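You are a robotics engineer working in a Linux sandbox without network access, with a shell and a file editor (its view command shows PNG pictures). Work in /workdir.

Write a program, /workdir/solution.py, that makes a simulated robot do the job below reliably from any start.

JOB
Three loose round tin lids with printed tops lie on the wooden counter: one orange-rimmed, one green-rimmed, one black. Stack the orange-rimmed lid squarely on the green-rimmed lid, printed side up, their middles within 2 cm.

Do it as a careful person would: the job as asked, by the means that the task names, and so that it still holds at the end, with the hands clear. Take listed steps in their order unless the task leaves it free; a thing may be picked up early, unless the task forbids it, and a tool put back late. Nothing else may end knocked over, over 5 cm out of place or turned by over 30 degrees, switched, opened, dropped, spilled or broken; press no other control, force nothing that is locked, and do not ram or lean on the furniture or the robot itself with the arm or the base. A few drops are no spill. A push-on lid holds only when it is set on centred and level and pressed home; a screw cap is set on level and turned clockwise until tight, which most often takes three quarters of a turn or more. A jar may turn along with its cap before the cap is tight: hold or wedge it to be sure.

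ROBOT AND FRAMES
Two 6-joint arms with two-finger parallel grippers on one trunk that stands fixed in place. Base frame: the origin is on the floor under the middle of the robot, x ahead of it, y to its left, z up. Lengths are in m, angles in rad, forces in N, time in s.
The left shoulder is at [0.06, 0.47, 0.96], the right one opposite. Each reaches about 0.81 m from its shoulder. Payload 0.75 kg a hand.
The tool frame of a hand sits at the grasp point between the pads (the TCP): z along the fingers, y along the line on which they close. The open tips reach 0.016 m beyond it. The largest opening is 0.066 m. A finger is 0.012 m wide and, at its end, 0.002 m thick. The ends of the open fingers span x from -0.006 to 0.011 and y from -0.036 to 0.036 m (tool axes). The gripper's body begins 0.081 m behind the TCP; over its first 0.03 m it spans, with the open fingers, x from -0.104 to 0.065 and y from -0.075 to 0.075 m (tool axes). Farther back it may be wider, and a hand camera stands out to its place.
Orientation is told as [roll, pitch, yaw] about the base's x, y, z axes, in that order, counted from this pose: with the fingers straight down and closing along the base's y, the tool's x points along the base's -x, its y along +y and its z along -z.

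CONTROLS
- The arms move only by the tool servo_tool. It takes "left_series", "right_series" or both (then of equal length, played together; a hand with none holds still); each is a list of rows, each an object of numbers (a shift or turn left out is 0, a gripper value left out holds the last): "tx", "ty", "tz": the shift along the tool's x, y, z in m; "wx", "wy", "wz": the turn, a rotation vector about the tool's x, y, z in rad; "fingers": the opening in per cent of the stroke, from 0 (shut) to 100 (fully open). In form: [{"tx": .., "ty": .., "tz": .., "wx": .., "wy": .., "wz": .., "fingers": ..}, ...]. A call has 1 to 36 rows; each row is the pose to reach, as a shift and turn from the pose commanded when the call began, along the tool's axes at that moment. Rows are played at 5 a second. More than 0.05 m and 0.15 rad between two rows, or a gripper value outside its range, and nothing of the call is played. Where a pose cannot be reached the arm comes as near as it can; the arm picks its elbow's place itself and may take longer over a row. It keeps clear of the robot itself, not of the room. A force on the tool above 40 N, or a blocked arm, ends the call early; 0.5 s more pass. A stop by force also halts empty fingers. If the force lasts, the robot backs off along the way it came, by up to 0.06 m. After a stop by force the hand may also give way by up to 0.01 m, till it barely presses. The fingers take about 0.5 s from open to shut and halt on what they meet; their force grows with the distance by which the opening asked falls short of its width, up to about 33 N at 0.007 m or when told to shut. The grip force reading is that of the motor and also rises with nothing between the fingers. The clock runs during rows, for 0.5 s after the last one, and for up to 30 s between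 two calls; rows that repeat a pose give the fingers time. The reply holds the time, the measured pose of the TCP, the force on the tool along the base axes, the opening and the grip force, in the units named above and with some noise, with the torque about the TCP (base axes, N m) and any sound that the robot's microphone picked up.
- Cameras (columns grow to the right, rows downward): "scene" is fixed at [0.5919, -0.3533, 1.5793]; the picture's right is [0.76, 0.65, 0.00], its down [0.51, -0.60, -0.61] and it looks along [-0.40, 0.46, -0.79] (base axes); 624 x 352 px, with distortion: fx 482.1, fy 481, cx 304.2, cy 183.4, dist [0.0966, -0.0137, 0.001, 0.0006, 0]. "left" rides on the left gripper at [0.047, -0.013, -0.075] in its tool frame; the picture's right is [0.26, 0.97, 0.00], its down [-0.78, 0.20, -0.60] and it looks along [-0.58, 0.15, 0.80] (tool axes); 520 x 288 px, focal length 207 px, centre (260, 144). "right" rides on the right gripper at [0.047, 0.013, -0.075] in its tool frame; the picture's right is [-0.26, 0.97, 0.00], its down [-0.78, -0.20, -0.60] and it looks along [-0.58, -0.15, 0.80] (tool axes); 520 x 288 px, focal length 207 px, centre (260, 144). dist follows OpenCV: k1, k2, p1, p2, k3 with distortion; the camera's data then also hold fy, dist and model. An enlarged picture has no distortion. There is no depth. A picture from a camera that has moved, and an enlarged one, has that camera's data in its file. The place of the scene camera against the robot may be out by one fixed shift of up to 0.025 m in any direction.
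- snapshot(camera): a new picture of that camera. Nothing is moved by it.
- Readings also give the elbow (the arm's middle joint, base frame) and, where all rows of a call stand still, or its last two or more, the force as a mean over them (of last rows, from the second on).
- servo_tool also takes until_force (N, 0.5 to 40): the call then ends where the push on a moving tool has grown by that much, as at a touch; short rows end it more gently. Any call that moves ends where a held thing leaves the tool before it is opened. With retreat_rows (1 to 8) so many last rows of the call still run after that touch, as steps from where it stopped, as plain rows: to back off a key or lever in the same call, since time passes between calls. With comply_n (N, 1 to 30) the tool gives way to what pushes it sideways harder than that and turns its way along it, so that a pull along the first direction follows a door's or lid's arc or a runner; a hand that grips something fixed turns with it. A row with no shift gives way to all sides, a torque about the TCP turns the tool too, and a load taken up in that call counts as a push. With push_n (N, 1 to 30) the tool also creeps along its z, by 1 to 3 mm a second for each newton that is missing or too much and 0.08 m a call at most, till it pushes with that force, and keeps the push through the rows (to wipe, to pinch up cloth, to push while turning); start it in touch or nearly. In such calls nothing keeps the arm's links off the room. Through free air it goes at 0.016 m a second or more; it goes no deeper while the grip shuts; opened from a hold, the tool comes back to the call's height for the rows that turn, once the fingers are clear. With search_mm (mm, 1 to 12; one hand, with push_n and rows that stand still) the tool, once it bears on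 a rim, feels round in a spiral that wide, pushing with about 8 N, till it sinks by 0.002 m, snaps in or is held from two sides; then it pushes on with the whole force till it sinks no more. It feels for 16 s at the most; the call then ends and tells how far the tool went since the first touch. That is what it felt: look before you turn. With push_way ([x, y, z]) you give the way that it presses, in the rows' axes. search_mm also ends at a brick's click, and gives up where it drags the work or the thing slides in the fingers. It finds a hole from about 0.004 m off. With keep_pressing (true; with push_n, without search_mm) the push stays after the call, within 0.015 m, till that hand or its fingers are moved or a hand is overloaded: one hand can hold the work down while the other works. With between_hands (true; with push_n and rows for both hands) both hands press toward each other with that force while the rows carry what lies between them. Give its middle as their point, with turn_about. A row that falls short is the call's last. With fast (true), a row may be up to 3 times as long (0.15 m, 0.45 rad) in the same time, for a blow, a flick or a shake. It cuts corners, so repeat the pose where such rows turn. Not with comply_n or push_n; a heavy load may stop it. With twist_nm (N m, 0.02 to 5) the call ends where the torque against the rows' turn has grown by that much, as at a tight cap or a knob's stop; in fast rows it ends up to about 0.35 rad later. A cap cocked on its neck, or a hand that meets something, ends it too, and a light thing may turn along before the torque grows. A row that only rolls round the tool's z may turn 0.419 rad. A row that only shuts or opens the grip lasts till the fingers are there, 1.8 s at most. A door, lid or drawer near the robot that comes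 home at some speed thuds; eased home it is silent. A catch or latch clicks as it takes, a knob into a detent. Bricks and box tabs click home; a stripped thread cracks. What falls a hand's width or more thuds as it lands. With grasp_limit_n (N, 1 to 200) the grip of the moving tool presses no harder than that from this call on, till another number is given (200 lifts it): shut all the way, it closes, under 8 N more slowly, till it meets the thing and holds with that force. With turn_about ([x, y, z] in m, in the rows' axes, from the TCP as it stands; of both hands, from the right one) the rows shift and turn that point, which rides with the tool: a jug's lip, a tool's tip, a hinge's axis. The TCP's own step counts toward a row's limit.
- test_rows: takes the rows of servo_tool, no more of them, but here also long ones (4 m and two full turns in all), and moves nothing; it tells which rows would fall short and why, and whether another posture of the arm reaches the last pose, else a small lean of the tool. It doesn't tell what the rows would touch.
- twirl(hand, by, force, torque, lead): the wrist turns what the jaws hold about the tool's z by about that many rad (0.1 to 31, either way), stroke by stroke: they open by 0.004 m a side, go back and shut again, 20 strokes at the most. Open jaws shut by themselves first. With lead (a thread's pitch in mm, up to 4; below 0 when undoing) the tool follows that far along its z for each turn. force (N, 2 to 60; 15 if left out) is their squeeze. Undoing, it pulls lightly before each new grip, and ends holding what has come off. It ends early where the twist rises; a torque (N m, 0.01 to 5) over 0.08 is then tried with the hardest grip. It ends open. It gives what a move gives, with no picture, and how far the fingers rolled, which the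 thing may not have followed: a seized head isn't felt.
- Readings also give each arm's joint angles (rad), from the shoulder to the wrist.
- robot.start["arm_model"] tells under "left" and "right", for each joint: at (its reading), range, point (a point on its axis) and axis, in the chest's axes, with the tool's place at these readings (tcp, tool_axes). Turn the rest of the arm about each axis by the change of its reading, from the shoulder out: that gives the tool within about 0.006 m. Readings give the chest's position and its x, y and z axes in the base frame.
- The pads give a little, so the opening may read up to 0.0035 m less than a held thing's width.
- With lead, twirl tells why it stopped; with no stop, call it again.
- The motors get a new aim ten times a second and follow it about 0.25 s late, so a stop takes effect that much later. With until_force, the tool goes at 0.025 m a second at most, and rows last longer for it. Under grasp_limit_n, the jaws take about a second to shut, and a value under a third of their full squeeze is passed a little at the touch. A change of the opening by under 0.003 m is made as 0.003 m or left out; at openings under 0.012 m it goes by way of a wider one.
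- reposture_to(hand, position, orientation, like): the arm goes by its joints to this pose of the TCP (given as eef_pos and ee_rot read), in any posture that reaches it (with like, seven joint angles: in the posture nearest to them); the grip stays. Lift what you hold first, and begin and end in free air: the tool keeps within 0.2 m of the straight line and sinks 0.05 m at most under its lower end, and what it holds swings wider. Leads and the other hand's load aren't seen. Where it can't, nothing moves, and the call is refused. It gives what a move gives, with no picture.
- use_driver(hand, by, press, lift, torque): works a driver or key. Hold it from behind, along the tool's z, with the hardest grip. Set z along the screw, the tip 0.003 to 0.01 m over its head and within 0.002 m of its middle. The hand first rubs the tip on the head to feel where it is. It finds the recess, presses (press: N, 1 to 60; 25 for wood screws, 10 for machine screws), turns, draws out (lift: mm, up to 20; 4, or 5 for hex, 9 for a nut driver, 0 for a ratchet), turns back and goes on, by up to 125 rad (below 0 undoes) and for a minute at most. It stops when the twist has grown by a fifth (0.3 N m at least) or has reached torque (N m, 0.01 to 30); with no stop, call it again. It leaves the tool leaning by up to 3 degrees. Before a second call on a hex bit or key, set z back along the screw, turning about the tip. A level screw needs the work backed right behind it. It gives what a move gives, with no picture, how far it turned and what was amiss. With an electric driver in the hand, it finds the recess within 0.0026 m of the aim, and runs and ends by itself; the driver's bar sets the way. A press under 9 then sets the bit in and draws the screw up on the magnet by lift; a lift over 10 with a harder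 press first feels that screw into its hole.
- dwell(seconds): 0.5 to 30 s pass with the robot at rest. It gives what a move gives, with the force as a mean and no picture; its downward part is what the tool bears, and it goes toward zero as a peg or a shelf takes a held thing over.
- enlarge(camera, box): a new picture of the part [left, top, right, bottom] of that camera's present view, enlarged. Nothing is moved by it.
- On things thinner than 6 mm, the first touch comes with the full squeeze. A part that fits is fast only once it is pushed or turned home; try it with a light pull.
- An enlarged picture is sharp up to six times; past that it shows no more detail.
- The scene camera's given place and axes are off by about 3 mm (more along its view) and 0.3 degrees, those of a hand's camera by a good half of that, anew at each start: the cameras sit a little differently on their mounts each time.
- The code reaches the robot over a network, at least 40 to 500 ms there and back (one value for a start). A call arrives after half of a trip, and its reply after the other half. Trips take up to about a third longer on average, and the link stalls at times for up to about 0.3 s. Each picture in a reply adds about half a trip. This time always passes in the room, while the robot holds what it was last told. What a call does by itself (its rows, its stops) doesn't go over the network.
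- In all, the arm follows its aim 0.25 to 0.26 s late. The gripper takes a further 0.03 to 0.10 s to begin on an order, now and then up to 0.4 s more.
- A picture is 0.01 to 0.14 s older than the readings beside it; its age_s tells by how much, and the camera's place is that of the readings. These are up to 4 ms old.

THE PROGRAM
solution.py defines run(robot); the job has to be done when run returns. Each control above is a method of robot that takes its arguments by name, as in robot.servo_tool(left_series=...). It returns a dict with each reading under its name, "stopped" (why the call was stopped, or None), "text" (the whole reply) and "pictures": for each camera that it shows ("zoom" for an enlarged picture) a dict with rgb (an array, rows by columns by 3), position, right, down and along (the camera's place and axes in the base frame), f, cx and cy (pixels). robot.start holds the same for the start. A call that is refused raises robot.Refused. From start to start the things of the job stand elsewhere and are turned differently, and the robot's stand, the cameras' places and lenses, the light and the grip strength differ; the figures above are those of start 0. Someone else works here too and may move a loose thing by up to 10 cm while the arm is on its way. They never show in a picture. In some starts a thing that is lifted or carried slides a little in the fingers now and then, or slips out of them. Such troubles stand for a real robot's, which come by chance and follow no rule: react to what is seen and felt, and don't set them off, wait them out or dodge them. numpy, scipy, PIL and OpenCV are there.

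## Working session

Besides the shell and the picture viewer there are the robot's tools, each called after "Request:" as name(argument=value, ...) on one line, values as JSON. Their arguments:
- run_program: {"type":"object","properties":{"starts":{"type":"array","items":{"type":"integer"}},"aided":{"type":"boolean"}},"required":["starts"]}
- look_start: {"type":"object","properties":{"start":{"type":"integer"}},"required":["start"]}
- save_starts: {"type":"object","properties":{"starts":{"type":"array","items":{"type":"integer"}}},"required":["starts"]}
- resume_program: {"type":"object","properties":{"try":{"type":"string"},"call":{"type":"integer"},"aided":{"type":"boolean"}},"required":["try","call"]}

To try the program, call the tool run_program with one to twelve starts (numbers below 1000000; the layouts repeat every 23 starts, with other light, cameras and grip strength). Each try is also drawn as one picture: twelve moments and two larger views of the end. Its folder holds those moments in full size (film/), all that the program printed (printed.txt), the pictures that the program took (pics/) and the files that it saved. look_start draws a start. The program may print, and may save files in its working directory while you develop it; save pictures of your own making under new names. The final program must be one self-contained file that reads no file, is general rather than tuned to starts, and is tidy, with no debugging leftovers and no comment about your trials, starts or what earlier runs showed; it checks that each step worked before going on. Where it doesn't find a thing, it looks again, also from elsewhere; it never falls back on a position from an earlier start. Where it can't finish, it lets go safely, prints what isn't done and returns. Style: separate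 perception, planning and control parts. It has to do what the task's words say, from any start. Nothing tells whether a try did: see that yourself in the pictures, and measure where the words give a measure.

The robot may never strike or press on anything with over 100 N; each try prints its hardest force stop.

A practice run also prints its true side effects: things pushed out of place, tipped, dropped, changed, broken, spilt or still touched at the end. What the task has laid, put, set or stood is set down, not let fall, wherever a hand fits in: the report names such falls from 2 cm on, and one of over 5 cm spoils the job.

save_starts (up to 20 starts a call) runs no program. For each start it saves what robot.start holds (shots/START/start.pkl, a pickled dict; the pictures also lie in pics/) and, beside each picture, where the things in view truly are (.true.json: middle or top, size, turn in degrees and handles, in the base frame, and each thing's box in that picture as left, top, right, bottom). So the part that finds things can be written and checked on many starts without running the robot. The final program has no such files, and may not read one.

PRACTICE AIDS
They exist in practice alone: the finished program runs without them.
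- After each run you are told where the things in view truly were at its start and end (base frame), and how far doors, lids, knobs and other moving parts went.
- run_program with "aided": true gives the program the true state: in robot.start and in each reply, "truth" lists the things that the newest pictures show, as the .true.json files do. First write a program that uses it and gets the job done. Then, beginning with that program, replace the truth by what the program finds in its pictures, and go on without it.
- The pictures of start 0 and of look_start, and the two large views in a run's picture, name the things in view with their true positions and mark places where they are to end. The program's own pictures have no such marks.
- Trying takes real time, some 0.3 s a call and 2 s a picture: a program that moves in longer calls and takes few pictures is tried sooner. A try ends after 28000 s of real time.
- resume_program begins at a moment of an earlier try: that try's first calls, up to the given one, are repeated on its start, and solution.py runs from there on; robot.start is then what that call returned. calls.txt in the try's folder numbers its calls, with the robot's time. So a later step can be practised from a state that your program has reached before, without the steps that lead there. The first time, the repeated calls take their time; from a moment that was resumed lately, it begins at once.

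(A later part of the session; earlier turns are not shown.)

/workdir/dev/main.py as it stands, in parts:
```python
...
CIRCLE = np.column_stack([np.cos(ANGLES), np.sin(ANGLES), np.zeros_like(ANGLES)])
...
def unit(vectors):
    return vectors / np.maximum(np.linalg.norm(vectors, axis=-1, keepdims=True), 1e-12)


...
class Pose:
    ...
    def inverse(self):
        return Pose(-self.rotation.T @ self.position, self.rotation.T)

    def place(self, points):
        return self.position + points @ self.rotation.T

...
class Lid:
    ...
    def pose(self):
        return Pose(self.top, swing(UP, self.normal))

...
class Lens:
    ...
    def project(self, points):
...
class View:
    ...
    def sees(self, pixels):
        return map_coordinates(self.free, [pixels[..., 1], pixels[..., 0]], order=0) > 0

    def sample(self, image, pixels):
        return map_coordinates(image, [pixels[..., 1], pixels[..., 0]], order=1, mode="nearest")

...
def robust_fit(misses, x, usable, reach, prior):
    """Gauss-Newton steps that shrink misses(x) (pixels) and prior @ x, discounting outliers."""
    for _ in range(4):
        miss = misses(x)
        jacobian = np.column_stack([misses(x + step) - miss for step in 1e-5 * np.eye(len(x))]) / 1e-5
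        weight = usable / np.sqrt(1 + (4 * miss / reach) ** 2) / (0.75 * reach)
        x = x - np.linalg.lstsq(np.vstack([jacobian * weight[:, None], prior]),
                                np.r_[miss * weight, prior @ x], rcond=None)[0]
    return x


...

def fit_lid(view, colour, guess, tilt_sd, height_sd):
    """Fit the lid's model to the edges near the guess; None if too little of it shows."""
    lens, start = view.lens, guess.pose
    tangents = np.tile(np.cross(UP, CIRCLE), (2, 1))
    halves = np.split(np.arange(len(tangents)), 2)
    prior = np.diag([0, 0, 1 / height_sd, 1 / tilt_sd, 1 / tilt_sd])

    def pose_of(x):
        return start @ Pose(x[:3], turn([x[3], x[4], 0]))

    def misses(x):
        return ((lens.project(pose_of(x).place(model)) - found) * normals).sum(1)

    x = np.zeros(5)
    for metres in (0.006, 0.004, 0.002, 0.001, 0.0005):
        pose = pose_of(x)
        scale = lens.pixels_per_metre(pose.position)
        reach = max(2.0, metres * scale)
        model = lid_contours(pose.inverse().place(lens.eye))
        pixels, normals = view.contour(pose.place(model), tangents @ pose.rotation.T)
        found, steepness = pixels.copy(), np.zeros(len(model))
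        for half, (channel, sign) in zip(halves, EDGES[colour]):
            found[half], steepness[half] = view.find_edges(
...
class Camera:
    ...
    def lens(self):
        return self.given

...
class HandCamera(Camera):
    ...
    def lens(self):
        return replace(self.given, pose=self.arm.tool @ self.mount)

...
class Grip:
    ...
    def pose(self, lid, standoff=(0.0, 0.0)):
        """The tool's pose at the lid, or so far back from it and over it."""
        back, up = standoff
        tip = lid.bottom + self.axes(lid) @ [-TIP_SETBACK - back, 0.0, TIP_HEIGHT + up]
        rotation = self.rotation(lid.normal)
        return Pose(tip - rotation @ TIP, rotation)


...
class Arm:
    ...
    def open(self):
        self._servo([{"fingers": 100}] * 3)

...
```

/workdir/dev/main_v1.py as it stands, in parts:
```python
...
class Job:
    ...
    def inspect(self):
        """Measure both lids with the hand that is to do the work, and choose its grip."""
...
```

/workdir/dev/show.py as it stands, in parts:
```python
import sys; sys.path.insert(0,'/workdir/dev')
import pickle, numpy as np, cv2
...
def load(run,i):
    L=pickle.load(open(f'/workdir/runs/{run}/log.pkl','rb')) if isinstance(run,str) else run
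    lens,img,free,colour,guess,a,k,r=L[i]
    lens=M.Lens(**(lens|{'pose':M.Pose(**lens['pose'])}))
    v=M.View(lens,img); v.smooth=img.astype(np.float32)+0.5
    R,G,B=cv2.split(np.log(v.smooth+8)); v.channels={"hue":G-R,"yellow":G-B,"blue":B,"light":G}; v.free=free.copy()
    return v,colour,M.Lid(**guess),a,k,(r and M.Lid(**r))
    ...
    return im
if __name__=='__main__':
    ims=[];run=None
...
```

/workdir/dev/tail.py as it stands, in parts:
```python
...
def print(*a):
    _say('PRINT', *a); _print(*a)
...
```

Request:
run_program(starts=[100,101,102,103,104,105,106,107,108,109,110,111], aided=true)

```text
start 100: the program ran to its end; ended at 52 s after 37 calls; force stops 0; side effects: none; picture: runs/008_start100/film.png
truly, at the start (base frame, m): tin lid middle [0.52, 0.099, 0.904], turned 0.0 degrees; tin lid middle [0.45, 0.019, 0.904], turned 0.0 degrees; tin lid middle [0.6, -0.021, 0.904], turned 0.0 degrees; heart sticker pack middle [0.54, -0.315, 0.909], turned 90.0 degrees; customer tray middle [0.54, -0.33, 0.91], turned 0.0 degrees; fish sticker pack middle [0.54, -0.415, 0.909], turned 90.0 degrees
truly, at the end (base frame, m): tin lid middle [0.45, 0.017, 0.913], turned 5.0 degrees; tin lid middle [0.45, 0.018, 0.904], turned 0.0 degrees; tin lid middle [0.6, -0.021, 0.904], turned 0.0 degrees; fish sticker pack middle [0.54, -0.415, 0.909], turned 90.0 degrees; customer tray middle [0.54, -0.33, 0.91], turned 0.0 degrees; heart sticker pack middle [0.54, -0.315, 0.909], turned 90.0 degrees; squishy toy middle [0.75, 0.059, 0.926]; card reader middle [0.77, -0.11, 0.917], turned 0.0 degrees
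truly, parts that move: card reader power switch turns from 0 (shut) to 70 (open) degrees: 70 at the start, 70 to 70 on the way, 70 at the end; rolls drawer slides from 0 (shut) to 475 (open) mm: 0 at the start, 0 to 0 on the way, 0 at the end
Done: the orange lid lies squarely on the green one.

start 101: the program ran to its end; ended at 44 s after 34 calls; force stops 0; side effects: none; picture: runs/008_start101/film.png
truly, at the start (base frame, m): tin lid middle [0.374, 0.291, 0.904], turned 45.0 degrees; tin lid middle [0.381, 0.185, 0.904], turned 45.0 degrees; squishy toy middle [0.488, 0.502, 0.926]; tin lid middle [0.515, 0.262, 0.904], turned 45.0 degrees; card reader middle [0.622, 0.396, 0.917], turned 45.0 degrees; quarter coin middle [0.578, 0.568, 0.905], turned -1.0 degrees; card reader power switch middle [0.658, 0.361, 0.95], turned to 70.0 degrees (shut 0.0, open 70.0); quarter coin middle [0.606, 0.596, 0.905], turned 74.0 degrees; coin dish middle [0.608, 0.594, 0.907], turned 45.0 degrees; quarter coin middle [0.639, 0.62, 0.905], turned 30.0 degrees; heart sticker pack middle [0.605, 0.088, 0.909], turned 135.0 degrees; customer tray middle [0.615, 0.078, 0.91], turned 45.0 degrees
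truly, at the end (base frame, m): tin lid middle [0.384, 0.183, 0.913], turned 34.0 degrees; tin lid middle [0.382, 0.184, 0.904], turned 45.0 degrees; tin lid middle [0.515, 0.262, 0.904], turned 45.0 degrees; squishy toy middle [0.488, 0.502, 0.926]; heart sticker pack middle [0.605, 0.088, 0.909], turned 135.0 degrees; card reader middle [0.622, 0.396, 0.917], turned 45.0 degrees; customer tray middle [0.615, 0.078, 0.91], turned 45.0 degrees; card reader power switch middle [0.658, 0.361, 0.95], turned to 70.0 degrees (shut 0.0, open 70.0); fish sticker pack middle [0.675, 0.018, 0.909], turned 135.0 degrees
truly, parts that move: card reader power switch turns from 0 (shut) to 70 (open) degrees: 70 at the start, 70 to 70 on the way, 70 at the end; rolls drawer slides from 0 (shut) to 475 (open) mm: 0 at the start, 0 to 0 on the way, 0 at the end
Done: the orange lid lies squarely on the green one.

start 102: the program ran to its end; ended at 57 s after 43 calls; force stops 0; side effects: none; picture: runs/008_start102/film.png
truly, at the start (base frame, m): tin lid middle [0.52, -0.104, 0.904], turned 0.0 degrees; tin lid middle [0.45, -0.184, 0.904], turned 0.0 degrees; heart sticker pack middle [0.54, -0.415, 0.909], turned 90.0 degrees; tin lid middle [0.6, -0.224, 0.904], turned 0.0 degrees; customer tray middle [0.54, -0.43, 0.91], turned 0.0 degrees; fish sticker pack middle [0.54, -0.515, 0.909], turned 90.0 degrees
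truly, at the end (base frame, m): tin lid middle [0.45, -0.184, 0.913], turned -1.0 degrees; tin lid middle [0.45, -0.184, 0.904], turned 0.0 degrees; tin lid middle [0.6, -0.224, 0.904], turned 0.0 degrees; heart sticker pack middle [0.54, -0.415, 0.909], turned 90.0 degrees; customer tray middle [0.54, -0.43, 0.91], turned 0.0 degrees; fish sticker pack middle [0.54, -0.515, 0.909], turned 90.0 degrees; card reader power switch middle [0.77, -0.26, 0.95], turned to 70.0 degrees (shut 0.0, open 70.0); card reader middle [0.77, -0.21, 0.917], turned 0.0 degrees; squishy toy middle [0.75, -0.041, 0.926]
truly, parts that move: card reader power switch turns from 0 (shut) to 70 (open) degrees: 70 at the start, 70 to 70 on the way, 70 at the end; rolls drawer slides from 0 (shut) to 475 (open) mm: 0 at the start, 0 to 0 on the way, 0 at the end
Done: the orange lid lies squarely on the green one.

start 103: the program ran to its end; ended at 63 s after 42 calls; force stops 0; side effects: none; picture: runs/008_start103/film.png
truly, at the start (base frame, m): tin lid middle [0.47, -0.07, 0.904], turned 0.0 degrees; tin lid middle [0.4, -0.15, 0.904], turned 0.0 degrees; tin lid middle [0.55, -0.19, 0.904], turned 0.0 degrees; heart sticker pack middle [0.49, -0.415, 0.909], turned 90.0 degrees; customer tray middle [0.49, -0.43, 0.91], turned 0.0 degrees; fish sticker pack middle [0.49, -0.515, 0.909], turned 90.0 degrees; squishy toy middle [0.7, -0.041, 0.926]
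truly, at the end (base frame, m): tin lid middle [0.4, -0.15, 0.913], turned -2.0 degrees; tin lid middle [0.4, -0.15, 0.904], turned 0.0 degrees; tin lid middle [0.55, -0.19, 0.904], turned 0.0 degrees; heart sticker pack middle [0.49, -0.415, 0.909], turned 90.0 degrees; customer tray middle [0.49, -0.43, 0.91], turned 0.0 degrees; fish sticker pack middle [0.49, -0.515, 0.909], turned 90.0 degrees; card reader middle [0.72, -0.21, 0.917], turned 0.0 degrees; squishy toy middle [0.7, -0.041, 0.926]
truly, parts that move: card reader power switch turns from 0 (shut) to 70 (open) degrees: 70 at the start, 70 to 70 on the way, 70 at the end; rolls drawer slides from 0 (shut) to 475 (open) mm: 0 at the start, 0 to 0 on the way, 0 at the end
Done: the orange lid lies squarely on the green one.

start 104: the program ran to its end; ended at 61 s after 44 calls; force stops 0; side effects: none; picture: runs/008_start104/film.png
truly, at the start (base frame, m): tin lid middle [0.47, -0.061, 0.904], turned 0.0 degrees; tin lid middle [0.4, -0.141, 0.904], turned 0.0 degrees; tin lid middle [0.55, -0.181, 0.904], turned 0.0 degrees; heart sticker pack middle [0.49, -0.415, 0.909], turned 90.0 degrees; customer tray middle [0.49, -0.43, 0.91], turned 0.0 degrees; fish sticker pack middle [0.49, -0.515, 0.909], turned 90.0 degrees
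truly, at the end (base frame, m): tin lid middle [0.4, -0.141, 0.913], turned -1.0 degrees; tin lid middle [0.4, -0.141, 0.904], turned 0.0 degrees; tin lid middle [0.55, -0.181, 0.904], turned 0.0 degrees; heart sticker pack middle [0.49, -0.415, 0.909], turned 90.0 degrees; customer tray middle [0.49, -0.43, 0.91], turned 0.0 degrees; fish sticker pack middle [0.49, -0.515, 0.909], turned 90.0 degrees; card reader middle [0.72, -0.21, 0.917], turned 0.0 degrees; squishy toy middle [0.7, -0.041, 0.926]
truly, parts that move: card reader power switch turns from 0 (shut) to 70 (open) degrees: 70 at the start, 70 to 70 on the way, 70 at the end; rolls drawer slides from 0 (shut) to 475 (open) mm: 0 at the start, 0 to 0 on the way, 0 at the end
Done: the orange lid lies squarely on the green one.

start 105: the program ran to its end; ended at 63 s after 36 calls; force stops 0; side effects: none; picture: runs/008_start105/film.png
truly, at the start (base frame, m): tin lid middle [0.573, 0.07, 0.904], turned 0.0 degrees; tin lid middle [0.503, -0.01, 0.904], turned 0.0 degrees; heart sticker pack middle [0.54, -0.315, 0.909], turned 90.0 degrees; customer tray middle [0.54, -0.33, 0.91], turned 0.0 degrees; tin lid middle [0.653, -0.05, 0.904], turned 0.0 degrees
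truly, at the end (base frame, m): tin lid middle [0.502, -0.012, 0.913], turned -10.0 degrees; tin lid middle [0.504, -0.011, 0.904], turned 0.0 degrees; tin lid middle [0.653, -0.05, 0.904], turned 0.0 degrees; squishy toy middle [0.75, 0.059, 0.926]; fish sticker pack middle [0.54, -0.415, 0.909], turned 90.0 degrees; customer tray middle [0.54, -0.33, 0.91], turned 0.0 degrees; heart sticker pack middle [0.54, -0.315, 0.909], turned 90.0 degrees; card reader middle [0.77, -0.11, 0.917], turned 0.0 degrees; card reader power switch middle [0.77, -0.16, 0.95], turned to 70.0 degrees (shut 0.0, open 70.0)
truly, parts that move: card reader power switch turns from 0 (shut) to 70 (open) degrees: 70 at the start, 70 to 70 on the way, 70 at the end; rolls drawer slides from 0 (shut) to 475 (open) mm: 0 at the start, 0 to 0 on the way, 0 at the end
Done: the orange lid lies squarely on the green one.

start 106: the program ran to its end; ended at 87 s after 62 calls; force stops 0; side effects: none; picture: runs/008_start106/film.png
truly, at the start (base frame, m): tin lid middle [0.57, -0.103, 0.904], turned 0.0 degrees; tin lid middle [0.5, -0.183, 0.904], turned 0.0 degrees; tin lid middle [0.65, -0.223, 0.904], turned 0.0 degrees; heart sticker pack middle [0.59, -0.415, 0.909], turned 90.0 degrees; customer tray middle [0.59, -0.43, 0.91], turned 0.0 degrees
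truly, at the end (base frame, m): tin lid middle [0.501, -0.182, 0.913], turned -3.0 degrees; tin lid middle [0.5, -0.183, 0.904], turned 0.0 degrees; tin lid middle [0.65, -0.223, 0.904], turned 0.0 degrees; heart sticker pack middle [0.59, -0.415, 0.909], turned 90.0 degrees; customer tray middle [0.59, -0.43, 0.91], turned 0.0 degrees; fish sticker pack middle [0.59, -0.515, 0.909], turned 90.0 degrees; card reader power switch middle [0.82, -0.26, 0.95], turned to 70.0 degrees (shut 0.0, open 70.0); card reader middle [0.82, -0.21, 0.917], turned 0.0 degrees; squishy toy middle [0.8, -0.041, 0.926]
truly, parts that move: card reader power switch turns from 0 (shut) to 70 (open) degrees: 70 at the start, 70 to 70 on the way, 70 at the end; rolls drawer slides from 0 (shut) to 475 (open) mm: 0 at the start, 0 to 0 on the way, 0 at the end
Done: the orange lid lies squarely on the green one.

start 107: the program ran to its end; ended at 59 s after 50 calls; force stops 0; side effects: none; picture: runs/008_start107/film.png
truly, at the start (base frame, m): tin lid middle [0.52, -0.073, 0.904], turned 0.0 degrees; tin lid middle [0.45, -0.153, 0.904], turned 0.0 degrees; tin lid middle [0.6, -0.193, 0.904], turned 0.0 degrees; heart sticker pack middle [0.54, -0.415, 0.909], turned 90.0 degrees; customer tray middle [0.54, -0.43, 0.91], turned 0.0 degrees
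truly, at the end (base frame, m): tin lid middle [0.449, -0.151, 0.913], turned 14.0 degrees; tin lid middle [0.45, -0.153, 0.904], turned 0.0 degrees; tin lid middle [0.6, -0.193, 0.904], turned 0.0 degrees; heart sticker pack middle [0.54, -0.415, 0.909], turned 90.0 degrees; customer tray middle [0.54, -0.43, 0.91], turned 0.0 degrees; card reader power switch middle [0.77, -0.26, 0.95], turned to 70.0 degrees (shut 0.0, open 70.0); card reader middle [0.77, -0.21, 0.917], turned 0.0 degrees; squishy toy middle [0.75, -0.041, 0.926]
truly, parts that move: card reader power switch turns from 0 (shut) to 70 (open) degrees: 70 at the start, 70 to 70 on the way, 70 at the end; rolls drawer slides from 0 (shut) to 475 (open) mm: 0 at the start, 0 to 0 on the way, 0 at the end
Done: the orange lid lies squarely on the green one.

start 108: the program ran to its end; ended at 54 s after 42 calls; force stops 0; side effects: none; picture: runs/008_start108/film.png
truly, at the start (base frame, m): tin lid middle [0.47, -0.057, 0.904], turned 0.0 degrees; tin lid middle [0.4, -0.137, 0.904], turned 0.0 degrees; heart sticker pack middle [0.49, -0.365, 0.909], turned 90.0 degrees; customer tray middle [0.49, -0.38, 0.91], turned 0.0 degrees; tin lid middle [0.55, -0.177, 0.904], turned 0.0 degrees; fish sticker pack middle [0.49, -0.465, 0.909], turned 90.0 degrees; card reader power switch middle [0.72, -0.21, 0.95], turned to 70.0 degrees (shut 0.0, open 70.0); squishy toy middle [0.7, 0.009, 0.926]; card reader middle [0.72, -0.16, 0.917], turned 0.0 degrees
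truly, at the end (base frame, m): tin lid middle [0.399, -0.136, 0.913], turned -7.0 degrees; tin lid middle [0.4, -0.137, 0.904], turned 0.0 degrees; tin lid middle [0.55, -0.177, 0.904], turned 0.0 degrees; heart sticker pack middle [0.49, -0.365, 0.909], turned 90.0 degrees; customer tray middle [0.49, -0.38, 0.91], turned 0.0 degrees; fish sticker pack middle [0.49, -0.465, 0.909], turned 90.0 degrees; card reader power switch middle [0.72, -0.21, 0.95], turned to 70.0 degrees (shut 0.0, open 70.0); card reader middle [0.72, -0.16, 0.917], turned 0.0 degrees; squishy toy middle [0.7, 0.009, 0.926]
truly, parts that move: card reader power switch turns from 0 (shut) to 70 (open) degrees: 70 at the start, 70 to 70 on the way, 70 at the end; rolls drawer slides from 0 (shut) to 475 (open) mm: 0 at the start, 0 to 0 on the way, 0 at the end
Done: the orange lid lies squarely on the green one.

start 109: the program ran to its end; ended at 58 s after 44 calls; force stops 0; side effects: none; picture: runs/008_start109/film.png
truly, at the start (base frame, m): tin lid middle [0.52, -0.046, 0.904], turned 0.0 degrees; tin lid middle [0.45, -0.126, 0.904], turned 0.0 degrees; heart sticker pack middle [0.54, -0.365, 0.909], turned 90.0 degrees; tin lid middle [0.6, -0.166, 0.904], turned 0.0 degrees; customer tray middle [0.54, -0.38, 0.91], turned 0.0 degrees; fish sticker pack middle [0.54, -0.465, 0.909], turned 90.0 degrees
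truly, at the end (base frame, m): tin lid middle [0.451, -0.124, 0.913], turned -2.0 degrees; tin lid middle [0.451, -0.125, 0.904], turned 0.0 degrees; tin lid middle [0.6, -0.166, 0.904], turned 0.0 degrees; heart sticker pack middle [0.54, -0.365, 0.909], turned 90.0 degrees; customer tray middle [0.54, -0.38, 0.91], turned 0.0 degrees; card reader power switch middle [0.77, -0.21, 0.95], turned to 70.0 degrees (shut 0.0, open 70.0); card reader middle [0.77, -0.16, 0.917], turned 0.0 degrees; squishy toy middle [0.75, 0.009, 0.926]
truly, parts that move: card reader power switch turns from 0 (shut) to 70 (open) degrees: 70 at the start, 70 to 70 on the way, 70 at the end; rolls drawer slides from 0 (shut) to 475 (open) mm: 0 at the start, 0 to 0 on the way, 0 at the end
Done: the orange lid lies squarely on the green one.

start 110: the program ran to its end; ended at 58 s after 42 calls; force stops 0; side effects: none; picture: runs/008_start110/film.png
truly, at the start (base frame, m): tin lid middle [0.52, -0.043, 0.904], turned 0.0 degrees; tin lid middle [0.45, -0.123, 0.904], turned 0.0 degrees; heart sticker pack middle [0.54, -0.365, 0.909], turned 90.0 degrees; customer tray middle [0.54, -0.38, 0.91], turned 0.0 degrees; tin lid middle [0.6, -0.163, 0.904], turned 0.0 degrees; fish sticker pack middle [0.54, -0.465, 0.909], turned 90.0 degrees; card reader power switch middle [0.77, -0.21, 0.95], turned to 70.0 degrees (shut 0.0, open 70.0); card reader middle [0.77, -0.16, 0.917], turned 0.0 degrees
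truly, at the end (base frame, m): tin lid middle [0.451, -0.123, 0.913], turned -1.0 degrees; tin lid middle [0.45, -0.123, 0.904], turned 0.0 degrees; tin lid middle [0.6, -0.163, 0.904], turned 0.0 degrees; heart sticker pack middle [0.54, -0.365, 0.909], turned 90.0 degrees; customer tray middle [0.54, -0.38, 0.91], turned 0.0 degrees; fish sticker pack middle [0.54, -0.465, 0.909], turned 90.0 degrees; card reader power switch middle [0.77, -0.21, 0.95], turned to 70.0 degrees (shut 0.0, open 70.0); card reader middle [0.77, -0.16, 0.917], turned 0.0 degrees; squishy toy middle [0.75, 0.009, 0.926]
truly, parts that move: card reader power switch turns from 0 (shut) to 70 (open) degrees: 70 at the start, 70 to 70 on the way, 70 at the end; rolls drawer slides from 0 (shut) to 475 (open) mm: 0 at the start, 0 to 0 on the way, 0 at the end
Done: the orange lid lies squarely on the green one.

start 111: the program ran to its end; ended at 59 s after 40 calls; force stops 0; side effects: none; picture: runs/008_start111/film.png
truly, at the start (base frame, m): tin lid middle [0.476, 0.009, 0.904], turned 45.0 degrees; tin lid middle [0.483, -0.097, 0.904], turned 45.0 degrees; squishy toy middle [0.594, 0.113, 0.926]; tin lid middle [0.617, -0.019, 0.904], turned 45.0 degrees; quarter coin middle [0.684, 0.179, 0.905], turned -1.0 degrees; quarter coin middle [0.713, 0.207, 0.905], turned 74.0 degrees; coin dish middle [0.714, 0.205, 0.907], turned 45.0 degrees; card reader middle [0.728, 0.007, 0.917], turned 45.0 degrees
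truly, at the end (base frame, m): tin lid middle [0.483, -0.096, 0.913], turned 37.0 degrees; tin lid middle [0.483, -0.097, 0.904], turned 45.0 degrees; tin lid middle [0.617, -0.019, 0.904], turned 45.0 degrees; squishy toy middle [0.594, 0.113, 0.926]; heart sticker pack middle [0.711, -0.301, 0.909], turned 135.0 degrees; customer tray middle [0.721, -0.311, 0.91], turned 45.0 degrees; card reader middle [0.728, 0.007, 0.917], turned 45.0 degrees; card reader power switch middle [0.764, -0.028, 0.95], turned to 70.0 degrees (shut 0.0, open 70.0); fish sticker pack middle [0.781, -0.371, 0.909], turned 135.0 degrees; quarter coin middle [0.684, 0.179, 0.905], turned -1.0 degrees
truly, parts that move: card reader power switch turns from 0 (shut) to 70 (open) degrees: 70 at the start, 70 to 70 on the way, 70 at the end
Done: the orange lid lies squarely on the green one.
```

```bash
cd /workdir && cat > dev/sum.sh <<'E'
for r in runs/$1_*; do echo "${r#runs/} | $(grep -E 'width . 0.0[0-5]' $r/trace.txt | awk '{printf "%s ",$3}')| app $(grep -c 'NOTE approach' $r/trace.txt) set $(grep -c 'NOTE set' $r/trace.txt) none $(grep -c 'measure.*None' $r/trace.txt) minsup $(grep -o 'sup .*' $r/trace.txt | sort | head -1 | cut -c5-) mount $(grep -c 'mount None' $r/trace.txt) | $(grep 'NOTE survey' $r/trace.txt | tail -1 | cut -c15-) $(grep -E 'STOPPED|Setback' $r/trace.txt | cut -c1-90| tr '\n' ';')"; done
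E
bash dev/sum.sh 008; grep -v glide runs/008_start106/trace.txt | cut -c1-170 | head -50; grep -h TEXT runs/008*/trace.txt | head -3
```

```text
008_start100 | 0.0573 | app 4 set 2 none 0 minsup 0.85 mount 0 | [-0.  -1.  -0.2] 
008_start101 | 0.0568 | app 4 set 2 none 0 minsup 0.86 mount 0 | [ 1.  -0.9  1.1] 
008_start102 | 0.058 | app 4 set 3 none 3 minsup 0.87 mount 0 | [-3.  -1.1  2.7] 
008_start103 | 0.0582 | app 4 set 2 none 3 minsup 0.84 mount 0 | [-0.7 -0.3  0.9] 
008_start104 | 0.0583 | app 4 set 3 none 3 minsup 0.88 mount 0 | [-1.6 -1.6  2.3] 
008_start105 | 0.0573 | app 4 set 2 none 0 minsup 0.91 mount 0 | [-1.9 -0.9 -0.2] 
008_start106 | 0.0564 | app 5 set 7 none 5 minsup 0.78 mount 0 | [-2.1 -0.7  3.8] 
008_start107 | 0.0577 0.0538 | app 4 set 3 none 5 minsup 0.65 mount 0 | [-1.3  0.8  0.6] 
008_start108 | 0.0582 | app 4 set 2 none 3 minsup 0.75 mount 0 | [-2.6 -0.4  3. ] 
008_start109 | 0.0581 | app 4 set 3 none 3 minsup 0.90 mount 0 | [-1.3  0.3  1.4] 
008_start110 | 0.0582 | app 4 set 2 none 3 minsup 0.77 mount 0 | [-0.8 -1.4  2.2] 
008_start111 | 0.0581 | app 4 set 4 none 0 minsup 0.74 mount 0 | [-1.2  0.2  1.2] 
   TRUE t 0.0 [([0.57, -0.103, 0.904], 0.0, 0), ([0.5, -0.183, 0.904], 0.0, 0), ([0.65, -0.223, 0.904], 0.0, 0)]
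   width l 0.066 0.0 t 0.0
   width r 0.066 0.1 t 0.0
   measure 0 orange top [ 568.5 -111.9  912.8] d [  0.5 -17.9 -17.1] tilt [-0.  -0.5] sup 0.95
   measure 1 green top [ 498.6 -194.2  910.1] d [ -1.4 -20.2 -19.8] tilt [-0.1 -0.3] sup 0.95
  PLAN L 0 51 stretch 1.016 over 0.070 cost 2.05 clutter 0
  PLAN R 0 30 stretch 0.884 over 0.000 cost 0.79 clutter 0
   mount [ 0.8 -0.5 -2.4]
   measure 2 orange top [ 567.  -109.9  899.9] d [ -1.4   2.  -12.9] tilt [0.9 3. ] sup 0.93
   measure 3 green None
   measure 4 green None
   measure 5 green None
   measure 6 orange top [565.3 -98.7 902.4] d [-3.5  5.1 -1.3] tilt [-0.3 -0.1] sup 0.86
   measure 7 green top [ 498.5 -183.9  903.4] d [-0.1 10.3 -6.7] tilt [-0.4  0.8] sup 0.81
  NOTE survey [ 66.2  84.9 -11. ]
  PLAN R 0 30 stretch 0.889 over 0.000 cost 0.79 clutter 9
   measure 8 orange top [ 572.  -106.4  903.5] d [ 7.3 -7.5  2.1] tilt [0.3 0.4] sup 0.97
  NOTE approach [25. 45.] [  1.8 -10.2   3.9]
   measure 9 orange top [ 571.6 -106.8  903.8] d [-0.7 -0.6  0.1] tilt [ 0.1 -0.1] sup 0.97
  NOTE approach [25. 45.] [ 0.3 -0.2  4.2]
   measure 10 orange top [ 572.4 -107.   903.9] d [ 0.8 -0.2  0. ] tilt [-0.1 -0.1] sup 0.96
  NOTE approach [11. 20.] [-0.1 -0.9 -0.5]
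   measure 11 orange top [ 572.7 -107.4  903.7] d [ 0.3 -0.2 -0.1] tilt [-0. -0.] sup 0.97
  NOTE approach [5. 9.] [ 0.1 -1.1  0.3]
   measure 12 orange top [ 572.2 -107.8  904.2] d [-0.5 -0.4  0.5] tilt [0.4 0.2] sup 0.83
  NOTE approach [0. 0.] [-0.2 -0.2  0.7]
   TRUE t 42.5 [([0.571, -0.102, 0.905], 1.0, 0), ([0.5, -0.183, 0.904], 0.0, 0), ([0.65, -0.223, 0.904], 0.0, 0)]
   width r 0.0564 17.8 t 42.5
   TRUE t 44.3 [([0.57, -0.104, 0.927], 1.0, 1), ([0.5, -0.183, 0.904], 0.0, 0), ([0.65, -0.223, 0.904], 0.0, 0)]
   TRUE t 45.8 [([0.572, -0.103, 0.937], 1.0, 0), ([0.5, -0.183, 0.904], 0.0, 0), ([0.65, -0.223, 0.904], 0.0, 0)]
   measure 13 orange top [ 574.8 -107.5  935.4] d [ 0.4  0.2 -0.6] tilt [-0.7 -0.3] sup 0.87
   TRUE t 50.1 [([0.495, -0.179, 0.939], -2.0, 0), ([0.5, -0.183, 0.904], 0.0, 0), ([0.65, -0.223, 0.904], 0.0, 0)]
   measure 14 orange top [ 497.8 -183.8  938.2] d [-0.  -0.1 -0. ] tilt [-0.2 -0.3] sup 0.90
   measure 15 green top [ 502.8 -187.6  903.4] d [ 4.3 -3.7 -0.1] tilt [0.3 0.1] sup 0.78
  NOTE set 22.0 [-4.9  3.9  3.8] [ 7.4 -0.3 19.3] [-500.6   -1.7 -865.7]
   TRUE t 52.1 [([0.499, -0.183, 0.938], -3.0, 0), ([0.5, -0.183, 0.904], 0.0, 0), ([0.65, -0.223, 0.904], 0.0, 0)]
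   measure 16 orange top [ 501.9 -187.5  937.5] d [ 0. -0. -0.] tilt [-0.3 -0.2] sup 0.87
   measure 17 green top [ 502.8 -187.6  903.7] d [0.  0.  0.3] tilt [0.2 0. ] sup 0.80
  NOTE set 22.0 [-0.9  0.2  2.9] [ 7.4 -0.3 19.4] [-500.5   -1.6 -865.8]
   TRUE t 54.9 [([0.502, -0.183, 0.924], -3.0, 0), ([0.5, -0.183, 0.904], 0.0, 0), ([0.65, -0.223, 0.904], 0.0, 0)]
   measure 18 orange top [ 504.2 -187.7  923.7] d [-0.1 -0.2  0.1] tilt [-0.5 -0.1] sup 0.89
   measure 19 green None
   TRUE t 56.9 [([0.499, -0.185, 0.927], -3.0, 1), ([0.5, -0.183, 0.904], 0.0, 0), ([0.65, -0.223, 0.904], 0.0, 0)]
   TRUE t 58.3 [([0.501, -0.182, 0.936], -3.0, 0), ([0.5, -0.183, 0.904], 0.0, 0), ([0.65, -0.223, 0.904], 0.0, 0)]
   measure 20 orange top [ 503.4 -187.1  934.6] d [ 0.1  0.2 -0.1] tilt [-0.1 -0.1] sup 0.87
   measure 21 green top [ 502.6 -188.1  902.7] d [-0.2 -0.5 -1. ] tilt [0.5 0.1] sup 0.84
  NOTE set 8.0 [1.7 0.4 4. ] [ 7.4 -0.3 19.4] [-500.9    0.  -865.5]
   TRUE t 60.8 [([0.501, -0.182, 0.937], -3.0, 0), ([0.5, -0.183, 0.904], 0.0, 0), ([0.65, -0.223, 0.904], 0.0, 0)]
   measure 22 orange top [ 503.4 -186.1  935.9] d [-0.1 -0.   0.1] tilt [-0.4 -0.4] sup 0.87
   measure 23 green top [ 503.  -187.4  903.2] d [0.4 0.6 0.6] tilt [0.2 0. ] sup 0.80
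```

```bash
cd /workdir && grep -E "measure.*(sup 0\.[67]|None)" runs/008_start{106,107,108,110,111}/trace.txt | cut -c6-140 | tr -s ' '; python3 dev/show.py 008_start106 15 19 24 25
```

```text
008_start106/trace.txt: measure 3 green None
008_start106/trace.txt: measure 4 green None
008_start106/trace.txt: measure 5 green None
008_start106/trace.txt: measure 15 green top [ 502.8 -187.6 903.4] d [ 4.3 -3.7 -0.1] tilt [0.3 0.1] sup 0.78
008_start106/trace.txt: measure 19 green None
008_start106/trace.txt: measure 25 green None
008_start107/trace.txt: measure 3 green None
008_start107/trace.txt: measure 4 green None
008_start107/trace.txt: measure 5 green None
008_start107/trace.txt: measure 6 orange None
008_start107/trace.txt: measure 7 orange top [515.5 -68.1 910.9] d [ 6.6 6.6 -3. ] tilt [-1.1 -0.6] sup 0.65
008_start107/trace.txt: measure 15 green None
008_start108/trace.txt: measure 3 green None
008_start108/trace.txt: measure 4 green None
008_start108/trace.txt: measure 5 green None
008_start108/trace.txt: measure 10 orange top [466.1 -52.1 911.1] d [-0.5 -0. 0.3] tilt [0. 0.4] sup 0.75
008_start110/trace.txt: measure 3 green None
008_start110/trace.txt: measure 4 green None
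008_start110/trace.txt: measure 5 green None
008_start110/trace.txt: measure 6 orange top [519.9 -44. 909.3] d [ 0.6 0.1 -0.7] tilt [-0.1 0.2] sup 0.77
008_start111/trace.txt: measure 7 orange top [472.2 11.6 913.6] d [-0.5 -0.6 0.3] tilt [-0. -0.3] sup 0.77
008_start111/trace.txt: measure 9 orange top [482.9 -89.2 948.7] d [ 0.2 0.1 -0.1] tilt [-0.8 -0.6] sup 0.76
008_start111/trace.txt: measure 17 orange top [478.2 -92.1 922.9] d [-2.2 2.5 0.7] tilt [ 0.2 -0.2] sup 0.74
```

```bash
cd /workdir && python3 dev/show.py 008_start106 15 19 008_start107 7 15 008_start108 10 008_start111 7 9 17
```

```text
(no output)
```

View /tmp/a.png

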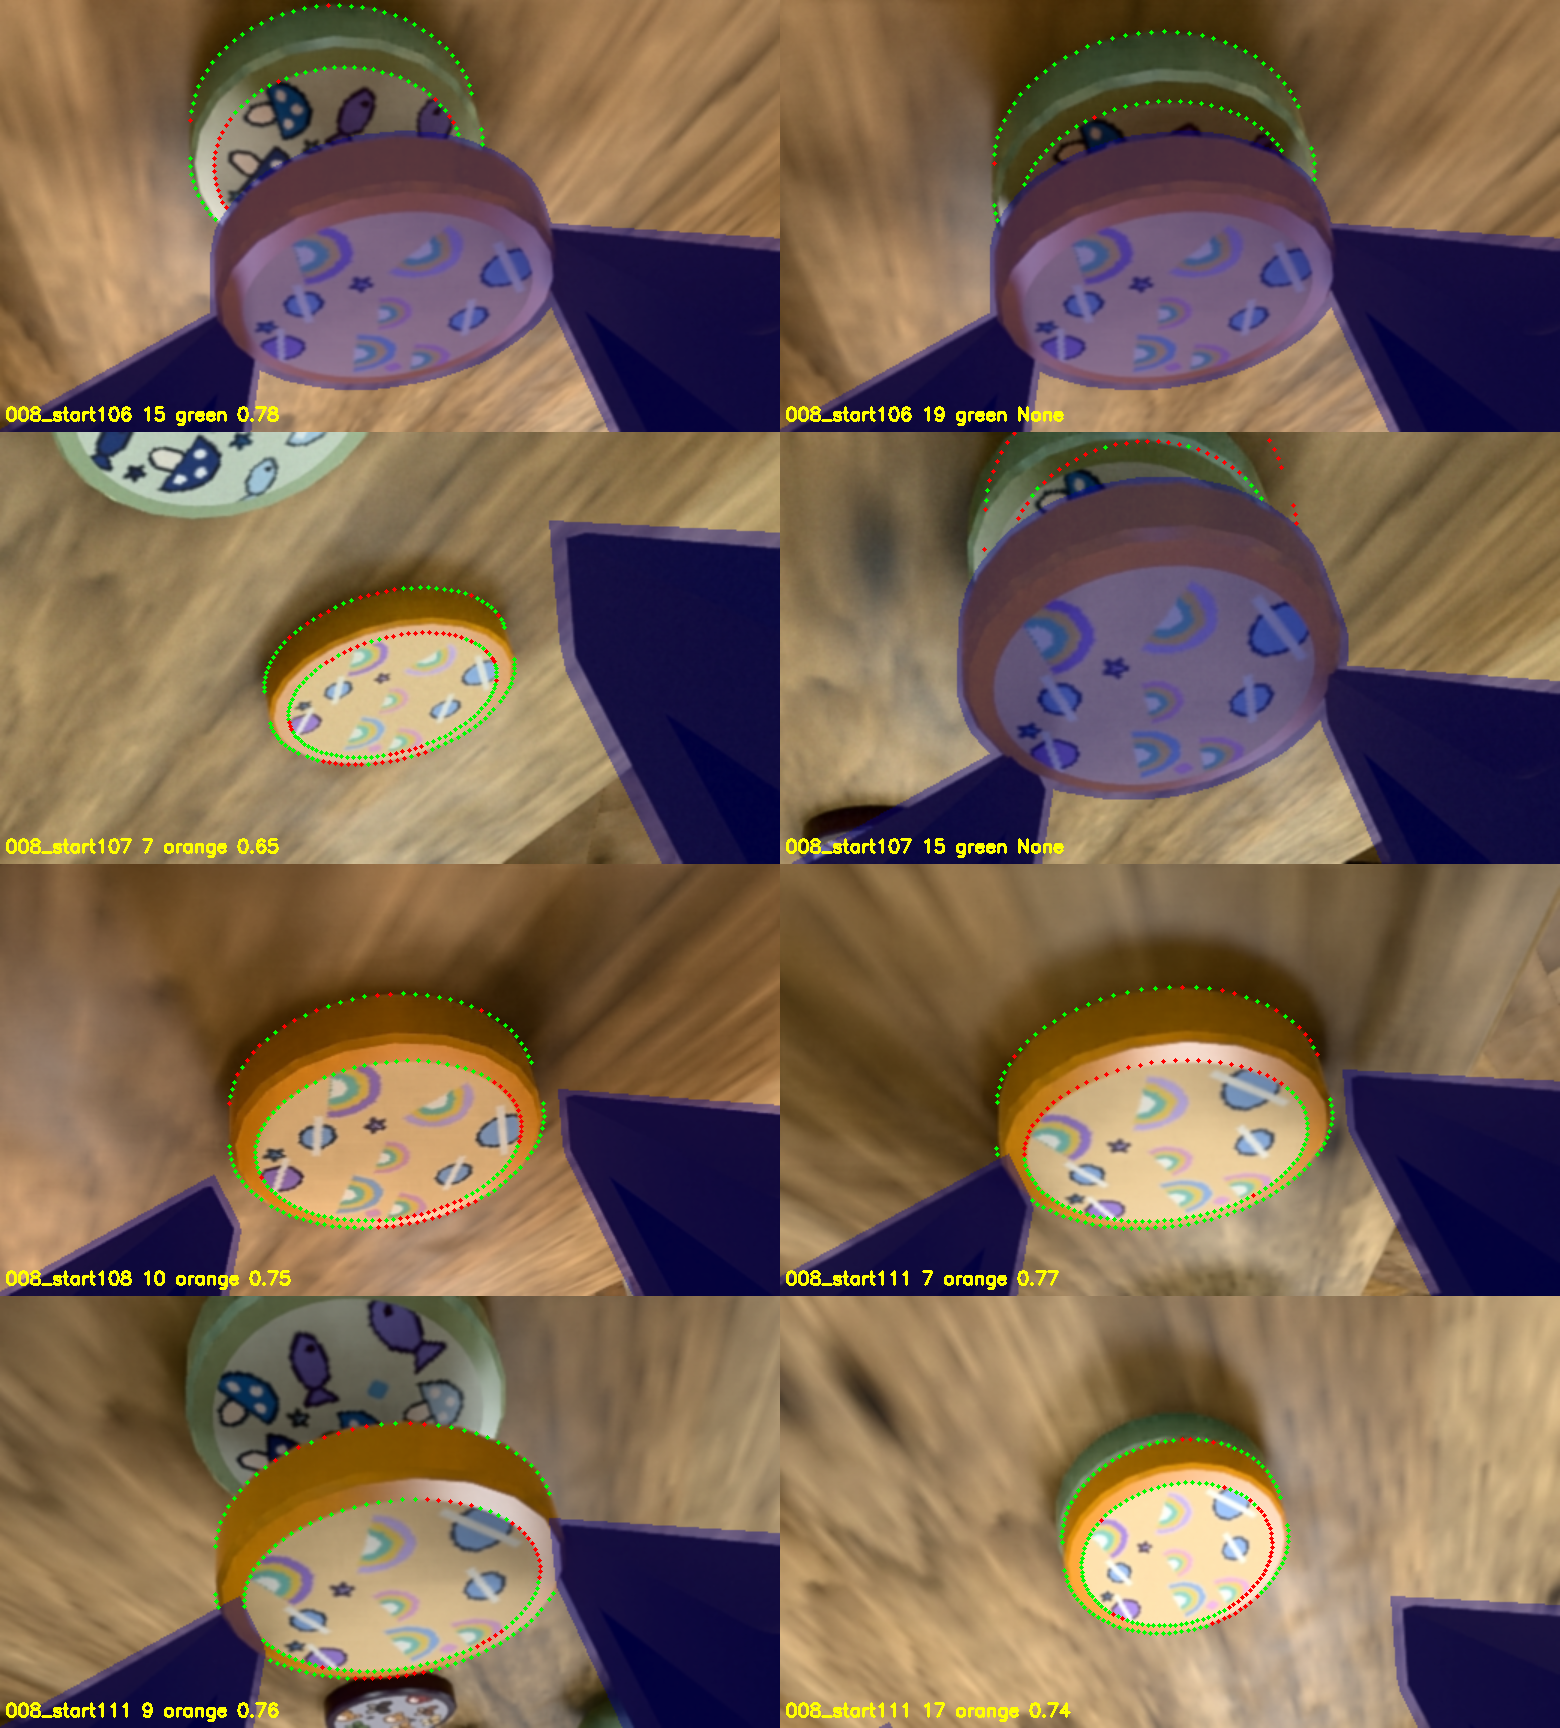

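```bash
cd /workdir && nproc && cat > dev/stats.py <<'E'
import sys; sys.path.insert(0,'/workdir/dev')
from show import *
import glob, multiprocessing as mp
def colours(view,lid):
    ring = M.CIRCLE * (M.PRINT_RADIUS + M.LID_RADIUS - M.LID_CHAMFER) / 2
    facing = M.CIRCLE @ lid.pose.inverse().place(view.lens.eye) > M.LID_RADIUS
    wall = M.CIRCLE[facing] * M.LID_RADIUS - M.LID_HEIGHT / 2 * M.UP
    px = view.lens.project(lid.pose.place(np.vstack([ring, wall]))); px=px[view.sees(px)]
    if len(px)<8: return None
    return np.array([view.sample(view.channels[n],px) for n in('hue','yellow','light')])
def job(run):
    cv2.setNumThreads(1)
    L=pickle.load(open(f'/workdir/runs/{run}/log.pkl','rb')); out=[]; rs=np.random.RandomState(0)
    for i in range(len(L)):
        v,c,g,a,k,r=load(L,i)
        kw=dict(zip(('tilt_sd','height_sd'),a))|k
        base=r or g
        fits=[]
        for n in range(7):
            s=M.unit(base.top-v.lens.eye); d=np.linalg.norm(base.top-v.lens.eye)
            gg=g if n==0 else M.replace(base,top=base.top+rs.randn(3)*[.005,.005,.002]+s*d*rs.randn()*0.05)
            l=M.fit_lid(v,c,gg,**kw)
            if l: fits.append(l)
        if not fits: continue
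        best=max(fits,key=lambda l:l.support)
        ref=r or best
        for l in fits:
            e=l.top-ref.top; s=M.unit(ref.top-v.lens.eye); d=np.linalg.norm(ref.top-v.lens.eye)
            out.append((run,i,c,r is not None,l.support,np.linalg.norm(np.cross(e,s)),abs(e@s)/d,colours(v,l),l is best))
    return out
if __name__=='__main__':
    runs=[p.split('/')[-2] for pat in sys.argv[1:] for p in sorted(glob.glob(f'/workdir/runs/{pat}*/log.pkl'))]
    R=sum(mp.Pool().map(job,runs),[])
    pickle.dump(R,open('/tmp/stats.pkl','wb'))
E
OMP_NUM_THREADS=1 OPENBLAS_NUM_THREADS=1 python3 dev/stats.py 006 008 && cat > dev/stats2.py <<'E'
import pickle,numpy as np
np.set_printoptions(precision=2,suppress=True,linewidth=200)
R=pickle.load(open('/tmp/stats.pkl','rb'))
for c in('orange','green'):
    print(c)
    good=[r for r in R if r[2]==c and r[3] and r[8]]
    print(' good support pct',np.percentile([r[4] for r in good],[0,1,5,20,50]),len(good))
    bad=sorted([r for r in R if r[2]==c and r[3] and (r[5]>0.0015 or r[6]>0.03)],key=lambda r:-r[4])
    print(' wrong minima',len(bad),[(r[0][-8:],r[1],round(float(r[4]),2),round(r[5]*1e3.__float__(),1).item(),round(r[6],2).item()) for r in bad[:8]])
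    for q in (25,50,75):
        print(' good q',q,'hue',np.percentile([np.percentile(r[7][0],q) for r in good],[0,2,50,98,100]),'yellow',np.percentile([np.percentile(r[7][1],q) for r in good],[0,2,50,98,100]))
    other=sorted([r for r in R if r[2]==c and not r[3] and r[8] and r[7] is not None],key=lambda r:-r[4])
    for r in other[:12]: print('  rejected',r[0],r[1],round(r[4],2),'hue',np.percentile(r[7][0],[25,50,75]),'yellow',np.percentile(r[7][1],[25,50,75]),'light',np.percentile(r[7][2],[25,50,75]))
E
python3 dev/stats2.py
```

```text
2
orange
 good support pct [0.74 0.77 0.84 0.91 0.95] 235
 wrong minima 456 [('6_start1', 7, 0.77, 0.9, 0.03), ('start111', 6, 0.77, 1.5, 0.03), ('start111', 7, 0.77, 1.8, 0.04), ('start105', 7, 0.76, 2.2, 0.04), ('start111', 11, 0.76, 2.0, 0.03), ('start106', 16, 0.75, 2.0, 0.04), ('6_start2', 35, 0.75, 2.2, 0.04), ('start106', 16, 0.74, 2.1, 0.05)]
 good q 25 hue [-0.51 -0.51 -0.45 -0.39 -0.35] yellow [0.19 0.23 0.92 1.93 2.15]
 good q 50 hue [-0.5  -0.49 -0.43 -0.32 -0.24] yellow [0.29 0.43 1.35 2.27 2.32]
 good q 75 hue [-0.49 -0.47 -0.41 -0.23 -0.18] yellow [1.03 1.23 1.95 2.44 2.47]
  rejected 008_start107 6 0.76 hue [-0.36 -0.24 -0.2 ] yellow [0.23 0.29 1.81] light [4.48 5.2  5.24]
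  rejected 006_start2 14 0.34 hue [-0.34 -0.31 -0.27] yellow [0.56 0.73 0.91] light [4.26 4.44 4.62]
  rejected 006_start2 13 0.29 hue [-0.34 -0.32 -0.29] yellow [0.67 0.78 0.88] light [4.1  4.37 4.5 ]
  rejected 006_start2 12 0.27 hue [-0.34 -0.32 -0.3 ] yellow [0.7  0.8  0.89] light [4.26 4.39 4.47]
green
 good support pct [0.3  0.33 0.62 0.91 0.94] 123
 wrong minima 458 [('start100', 14, 0.87, 1.1, 0.03), ('_start13', 15, 0.79, 4.2, 0.03), ('6_start6', 12, 0.71, 2.1, 0.08), ('start107', 19, 0.66, 3.3, 0.05), ('6_start5', 11, 0.66, 2.2, 0.07), ('6_start9', 11, 0.63, 0.7, 0.14), ('start105', 3, 0.62, 2.4, 0.08), ('6_start5', 13, 0.62, 2.6, 0.07)]
 good q 25 hue [-0.21 -0.18  0.01  0.15  0.17] yellow [0.07 0.12 0.31 0.62 0.64]
 good q 50 hue [-0.09 -0.08  0.06  0.23  0.29] yellow [0.13 0.17 0.37 0.79 0.83]
 good q 75 hue [-0.01  0.01  0.1   0.34  0.39] yellow [0.18 0.25 0.55 1.13 1.22]
  rejected 006_start5 15 1.0 hue [-0.14 -0.09  0.12] yellow [0.63 0.79 1.25] light [3.87 4.09 4.22]
  rejected 008_start107 15 0.98 hue [0.07 0.09 0.15] yellow [0.35 0.45 0.6 ] light [4.32 4.44 4.62]
  rejected 008_start106 19 0.97 hue [-0.14 -0.11  0.08] yellow [0.44 0.62 0.85] light [4.16 4.28 4.38]
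  rejected 006_start2 1 0.94 hue [0.02 0.09 0.09] yellow [0.24 0.24 0.43] light [4.7  5.3  5.33]
  rejected 006_start2 5 0.94 hue [0.02 0.09 0.09] yellow [0.24 0.24 0.43] light [4.7  5.32 5.33]
  rejected 006_start5 9 0.94 hue [0.09 0.11 0.12] yellow [0.23 0.23 0.24] light [5.12 5.19 5.24]
  rejected 008_start106 25 0.92 hue [-0.13 -0.09  0.08] yellow [0.42 0.52 0.8 ] light [4.27 4.36 4.47]
  rejected 006_start2 2 0.52 hue [-0.46 -0.44 -0.43] yellow [-0.32 -0.31  0.29] light [3.77 3.79 3.8 ]
  rejected 006_start2 6 0.52 hue [-0.47 -0.45 -0.43] yellow [-0.33 -0.31  0.29] light [3.76 3.78 3.8 ]
  rejected 006_start2 9 0.52 hue [-0.18  0.13  0.18] yellow [0.12 0.17 0.38] light [4.68 4.93 5.11]
  rejected 008_start103 5 0.5 hue [-0.27 -0.26 -0.24] yellow [0.37 0.4  0.41] light [4.69 4.84 4.93]
  rejected 006_start2 16 0.49 hue [-0.29 -0.28 -0.26] yellow [0.41 0.45 0.48] light [4.67 4.8  4.86]
```

```bash
cd /workdir && cat > dev/conv.py <<'E'
import sys; sys.path.insert(0,'/workdir/dev')
from show import *
import glob, multiprocessing as mp, inspect, time
SRC=inspect.getsource(M.fit_lid); RSRC=inspect.getsource(M.robust_fit)
def variant(sched,soft=4,its=4):
    ns=dict(M.__dict__)
    exec(RSRC.replace('(4 * miss',f'({soft} * miss').replace('range(4)',f'range({its})'),ns)
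    exec(SRC.replace('(0.006, 0.004, 0.002, 0.001, 0.0005)',repr(sched)),ns); return ns['fit_lid']
V={'base':variant((0.006,0.004,0.002,0.001,0.0005)),
   'soft2':variant((0.006,0.004,0.002,0.001,0.0005),2),
   'long':variant((0.006,0.006,0.004,0.004,0.003,0.002,0.001,0.0005)),
   'wide':variant((0.010,0.007,0.005,0.004,0.003,0.002,0.001,0.0005)),
   'long2':variant((0.006,0.006,0.004,0.004,0.003,0.002,0.001,0.0005),2),
   'twice':variant((0.006,0.004,0.002,0.006,0.004,0.002,0.001,0.0005)),
   }
def job(run):
    cv2.setNumThreads(1)
    L=pickle.load(open(f'/workdir/runs/{run}/log.pkl','rb')); out=[]; rs=np.random.RandomState(0)
    for i in range(len(L)):
        v,c,g,a,k,r=load(L,i)
        if not r or r.support<0.7: continue
        kw=dict(zip(('tilt_sd','height_sd'),a))|k
        s=M.unit(r.top-v.lens.eye); d=np.linalg.norm(r.top-v.lens.eye)
        for n in range(2):
            gg=M.replace(r,top=r.top+rs.randn(3)*[.003,.003,.001]+s*d*rs.randn()*0.035*n)
            row=[]
            for name,f in V.items():
                l=f(v,c,gg,**kw)
                ok=l is not None and np.linalg.norm(np.cross(l.top-r.top,s))<0.001 and abs((l.top-r.top)@s)/d<0.015
                row.append((ok,l.support if l else 0))
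            out.append((c,n,row))
    return out
if __name__=='__main__':
    runs=[p.split('/')[-2] for pat in sys.argv[1:] for p in sorted(glob.glob(f'/workdir/runs/{pat}*/log.pkl'))]
    R=sum(mp.Pool().map(job,runs),[])
    for j,name in enumerate(V):
        print(name,*[f"{c}{n}: ok {np.mean([r[2][j][0] for r in R if r[:2]==(c,n)]):.2f} bad>.65 {np.mean([not r[2][j][0] and r[2][j][1]>.65 for r in R if r[:2]==(c,n)]):.3f} bad>.8 {np.mean([not r[2][j][0] and r[2][j][1]>.8 for r in R if r[:2]==(c,n)]):.3f} |" for c in('orange','green') for n in(0,1)])
E
time OMP_NUM_THREADS=1 OPENBLAS_NUM_THREADS=1 python3 dev/conv.py 006 008
```

```text
base orange0: ok 0.99 bad>.65 0.000 bad>.8 0.000 | orange1: ok 0.88 bad>.65 0.021 bad>.8 0.000 | green0: ok 0.64 bad>.65 0.016 bad>.8 0.000 | green1: ok 0.70 bad>.65 0.000 bad>.8 0.000 |
soft2 orange0: ok 0.99 bad>.65 0.004 bad>.8 0.000 | orange1: ok 0.89 bad>.65 0.017 bad>.8 0.000 | green0: ok 0.76 bad>.65 0.033 bad>.8 0.008 | green1: ok 0.69 bad>.65 0.041 bad>.8 0.008 |
long orange0: ok 1.00 bad>.65 0.000 bad>.8 0.000 | orange1: ok 0.94 bad>.65 0.013 bad>.8 0.000 | green0: ok 0.76 bad>.65 0.008 bad>.8 0.000 | green1: ok 0.78 bad>.65 0.000 bad>.8 0.000 |
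wide orange0: ok 1.00 bad>.65 0.000 bad>.8 0.000 | orange1: ok 1.00 bad>.65 0.000 bad>.8 0.000 | green0: ok 0.74 bad>.65 0.000 bad>.8 0.000 | green1: ok 0.79 bad>.65 0.000 bad>.8 0.000 |
long2 orange0: ok 1.00 bad>.65 0.004 bad>.8 0.000 | orange1: ok 0.96 bad>.65 0.004 bad>.8 0.000 | green0: ok 0.80 bad>.65 0.016 bad>.8 0.000 | green1: ok 0.78 bad>.65 0.008 bad>.8 0.000 |
twice orange0: ok 1.00 bad>.65 0.000 bad>.8 0.000 | orange1: ok 0.93 bad>.65 0.026 bad>.8 0.004 | green0: ok 0.73 bad>.65 0.008 bad>.8 0.000 | green1: ok 0.77 bad>.65 0.008 bad>.8 0.000 |
real	0m37.722s
user	1m8.062s
sys	0m0.322s
```

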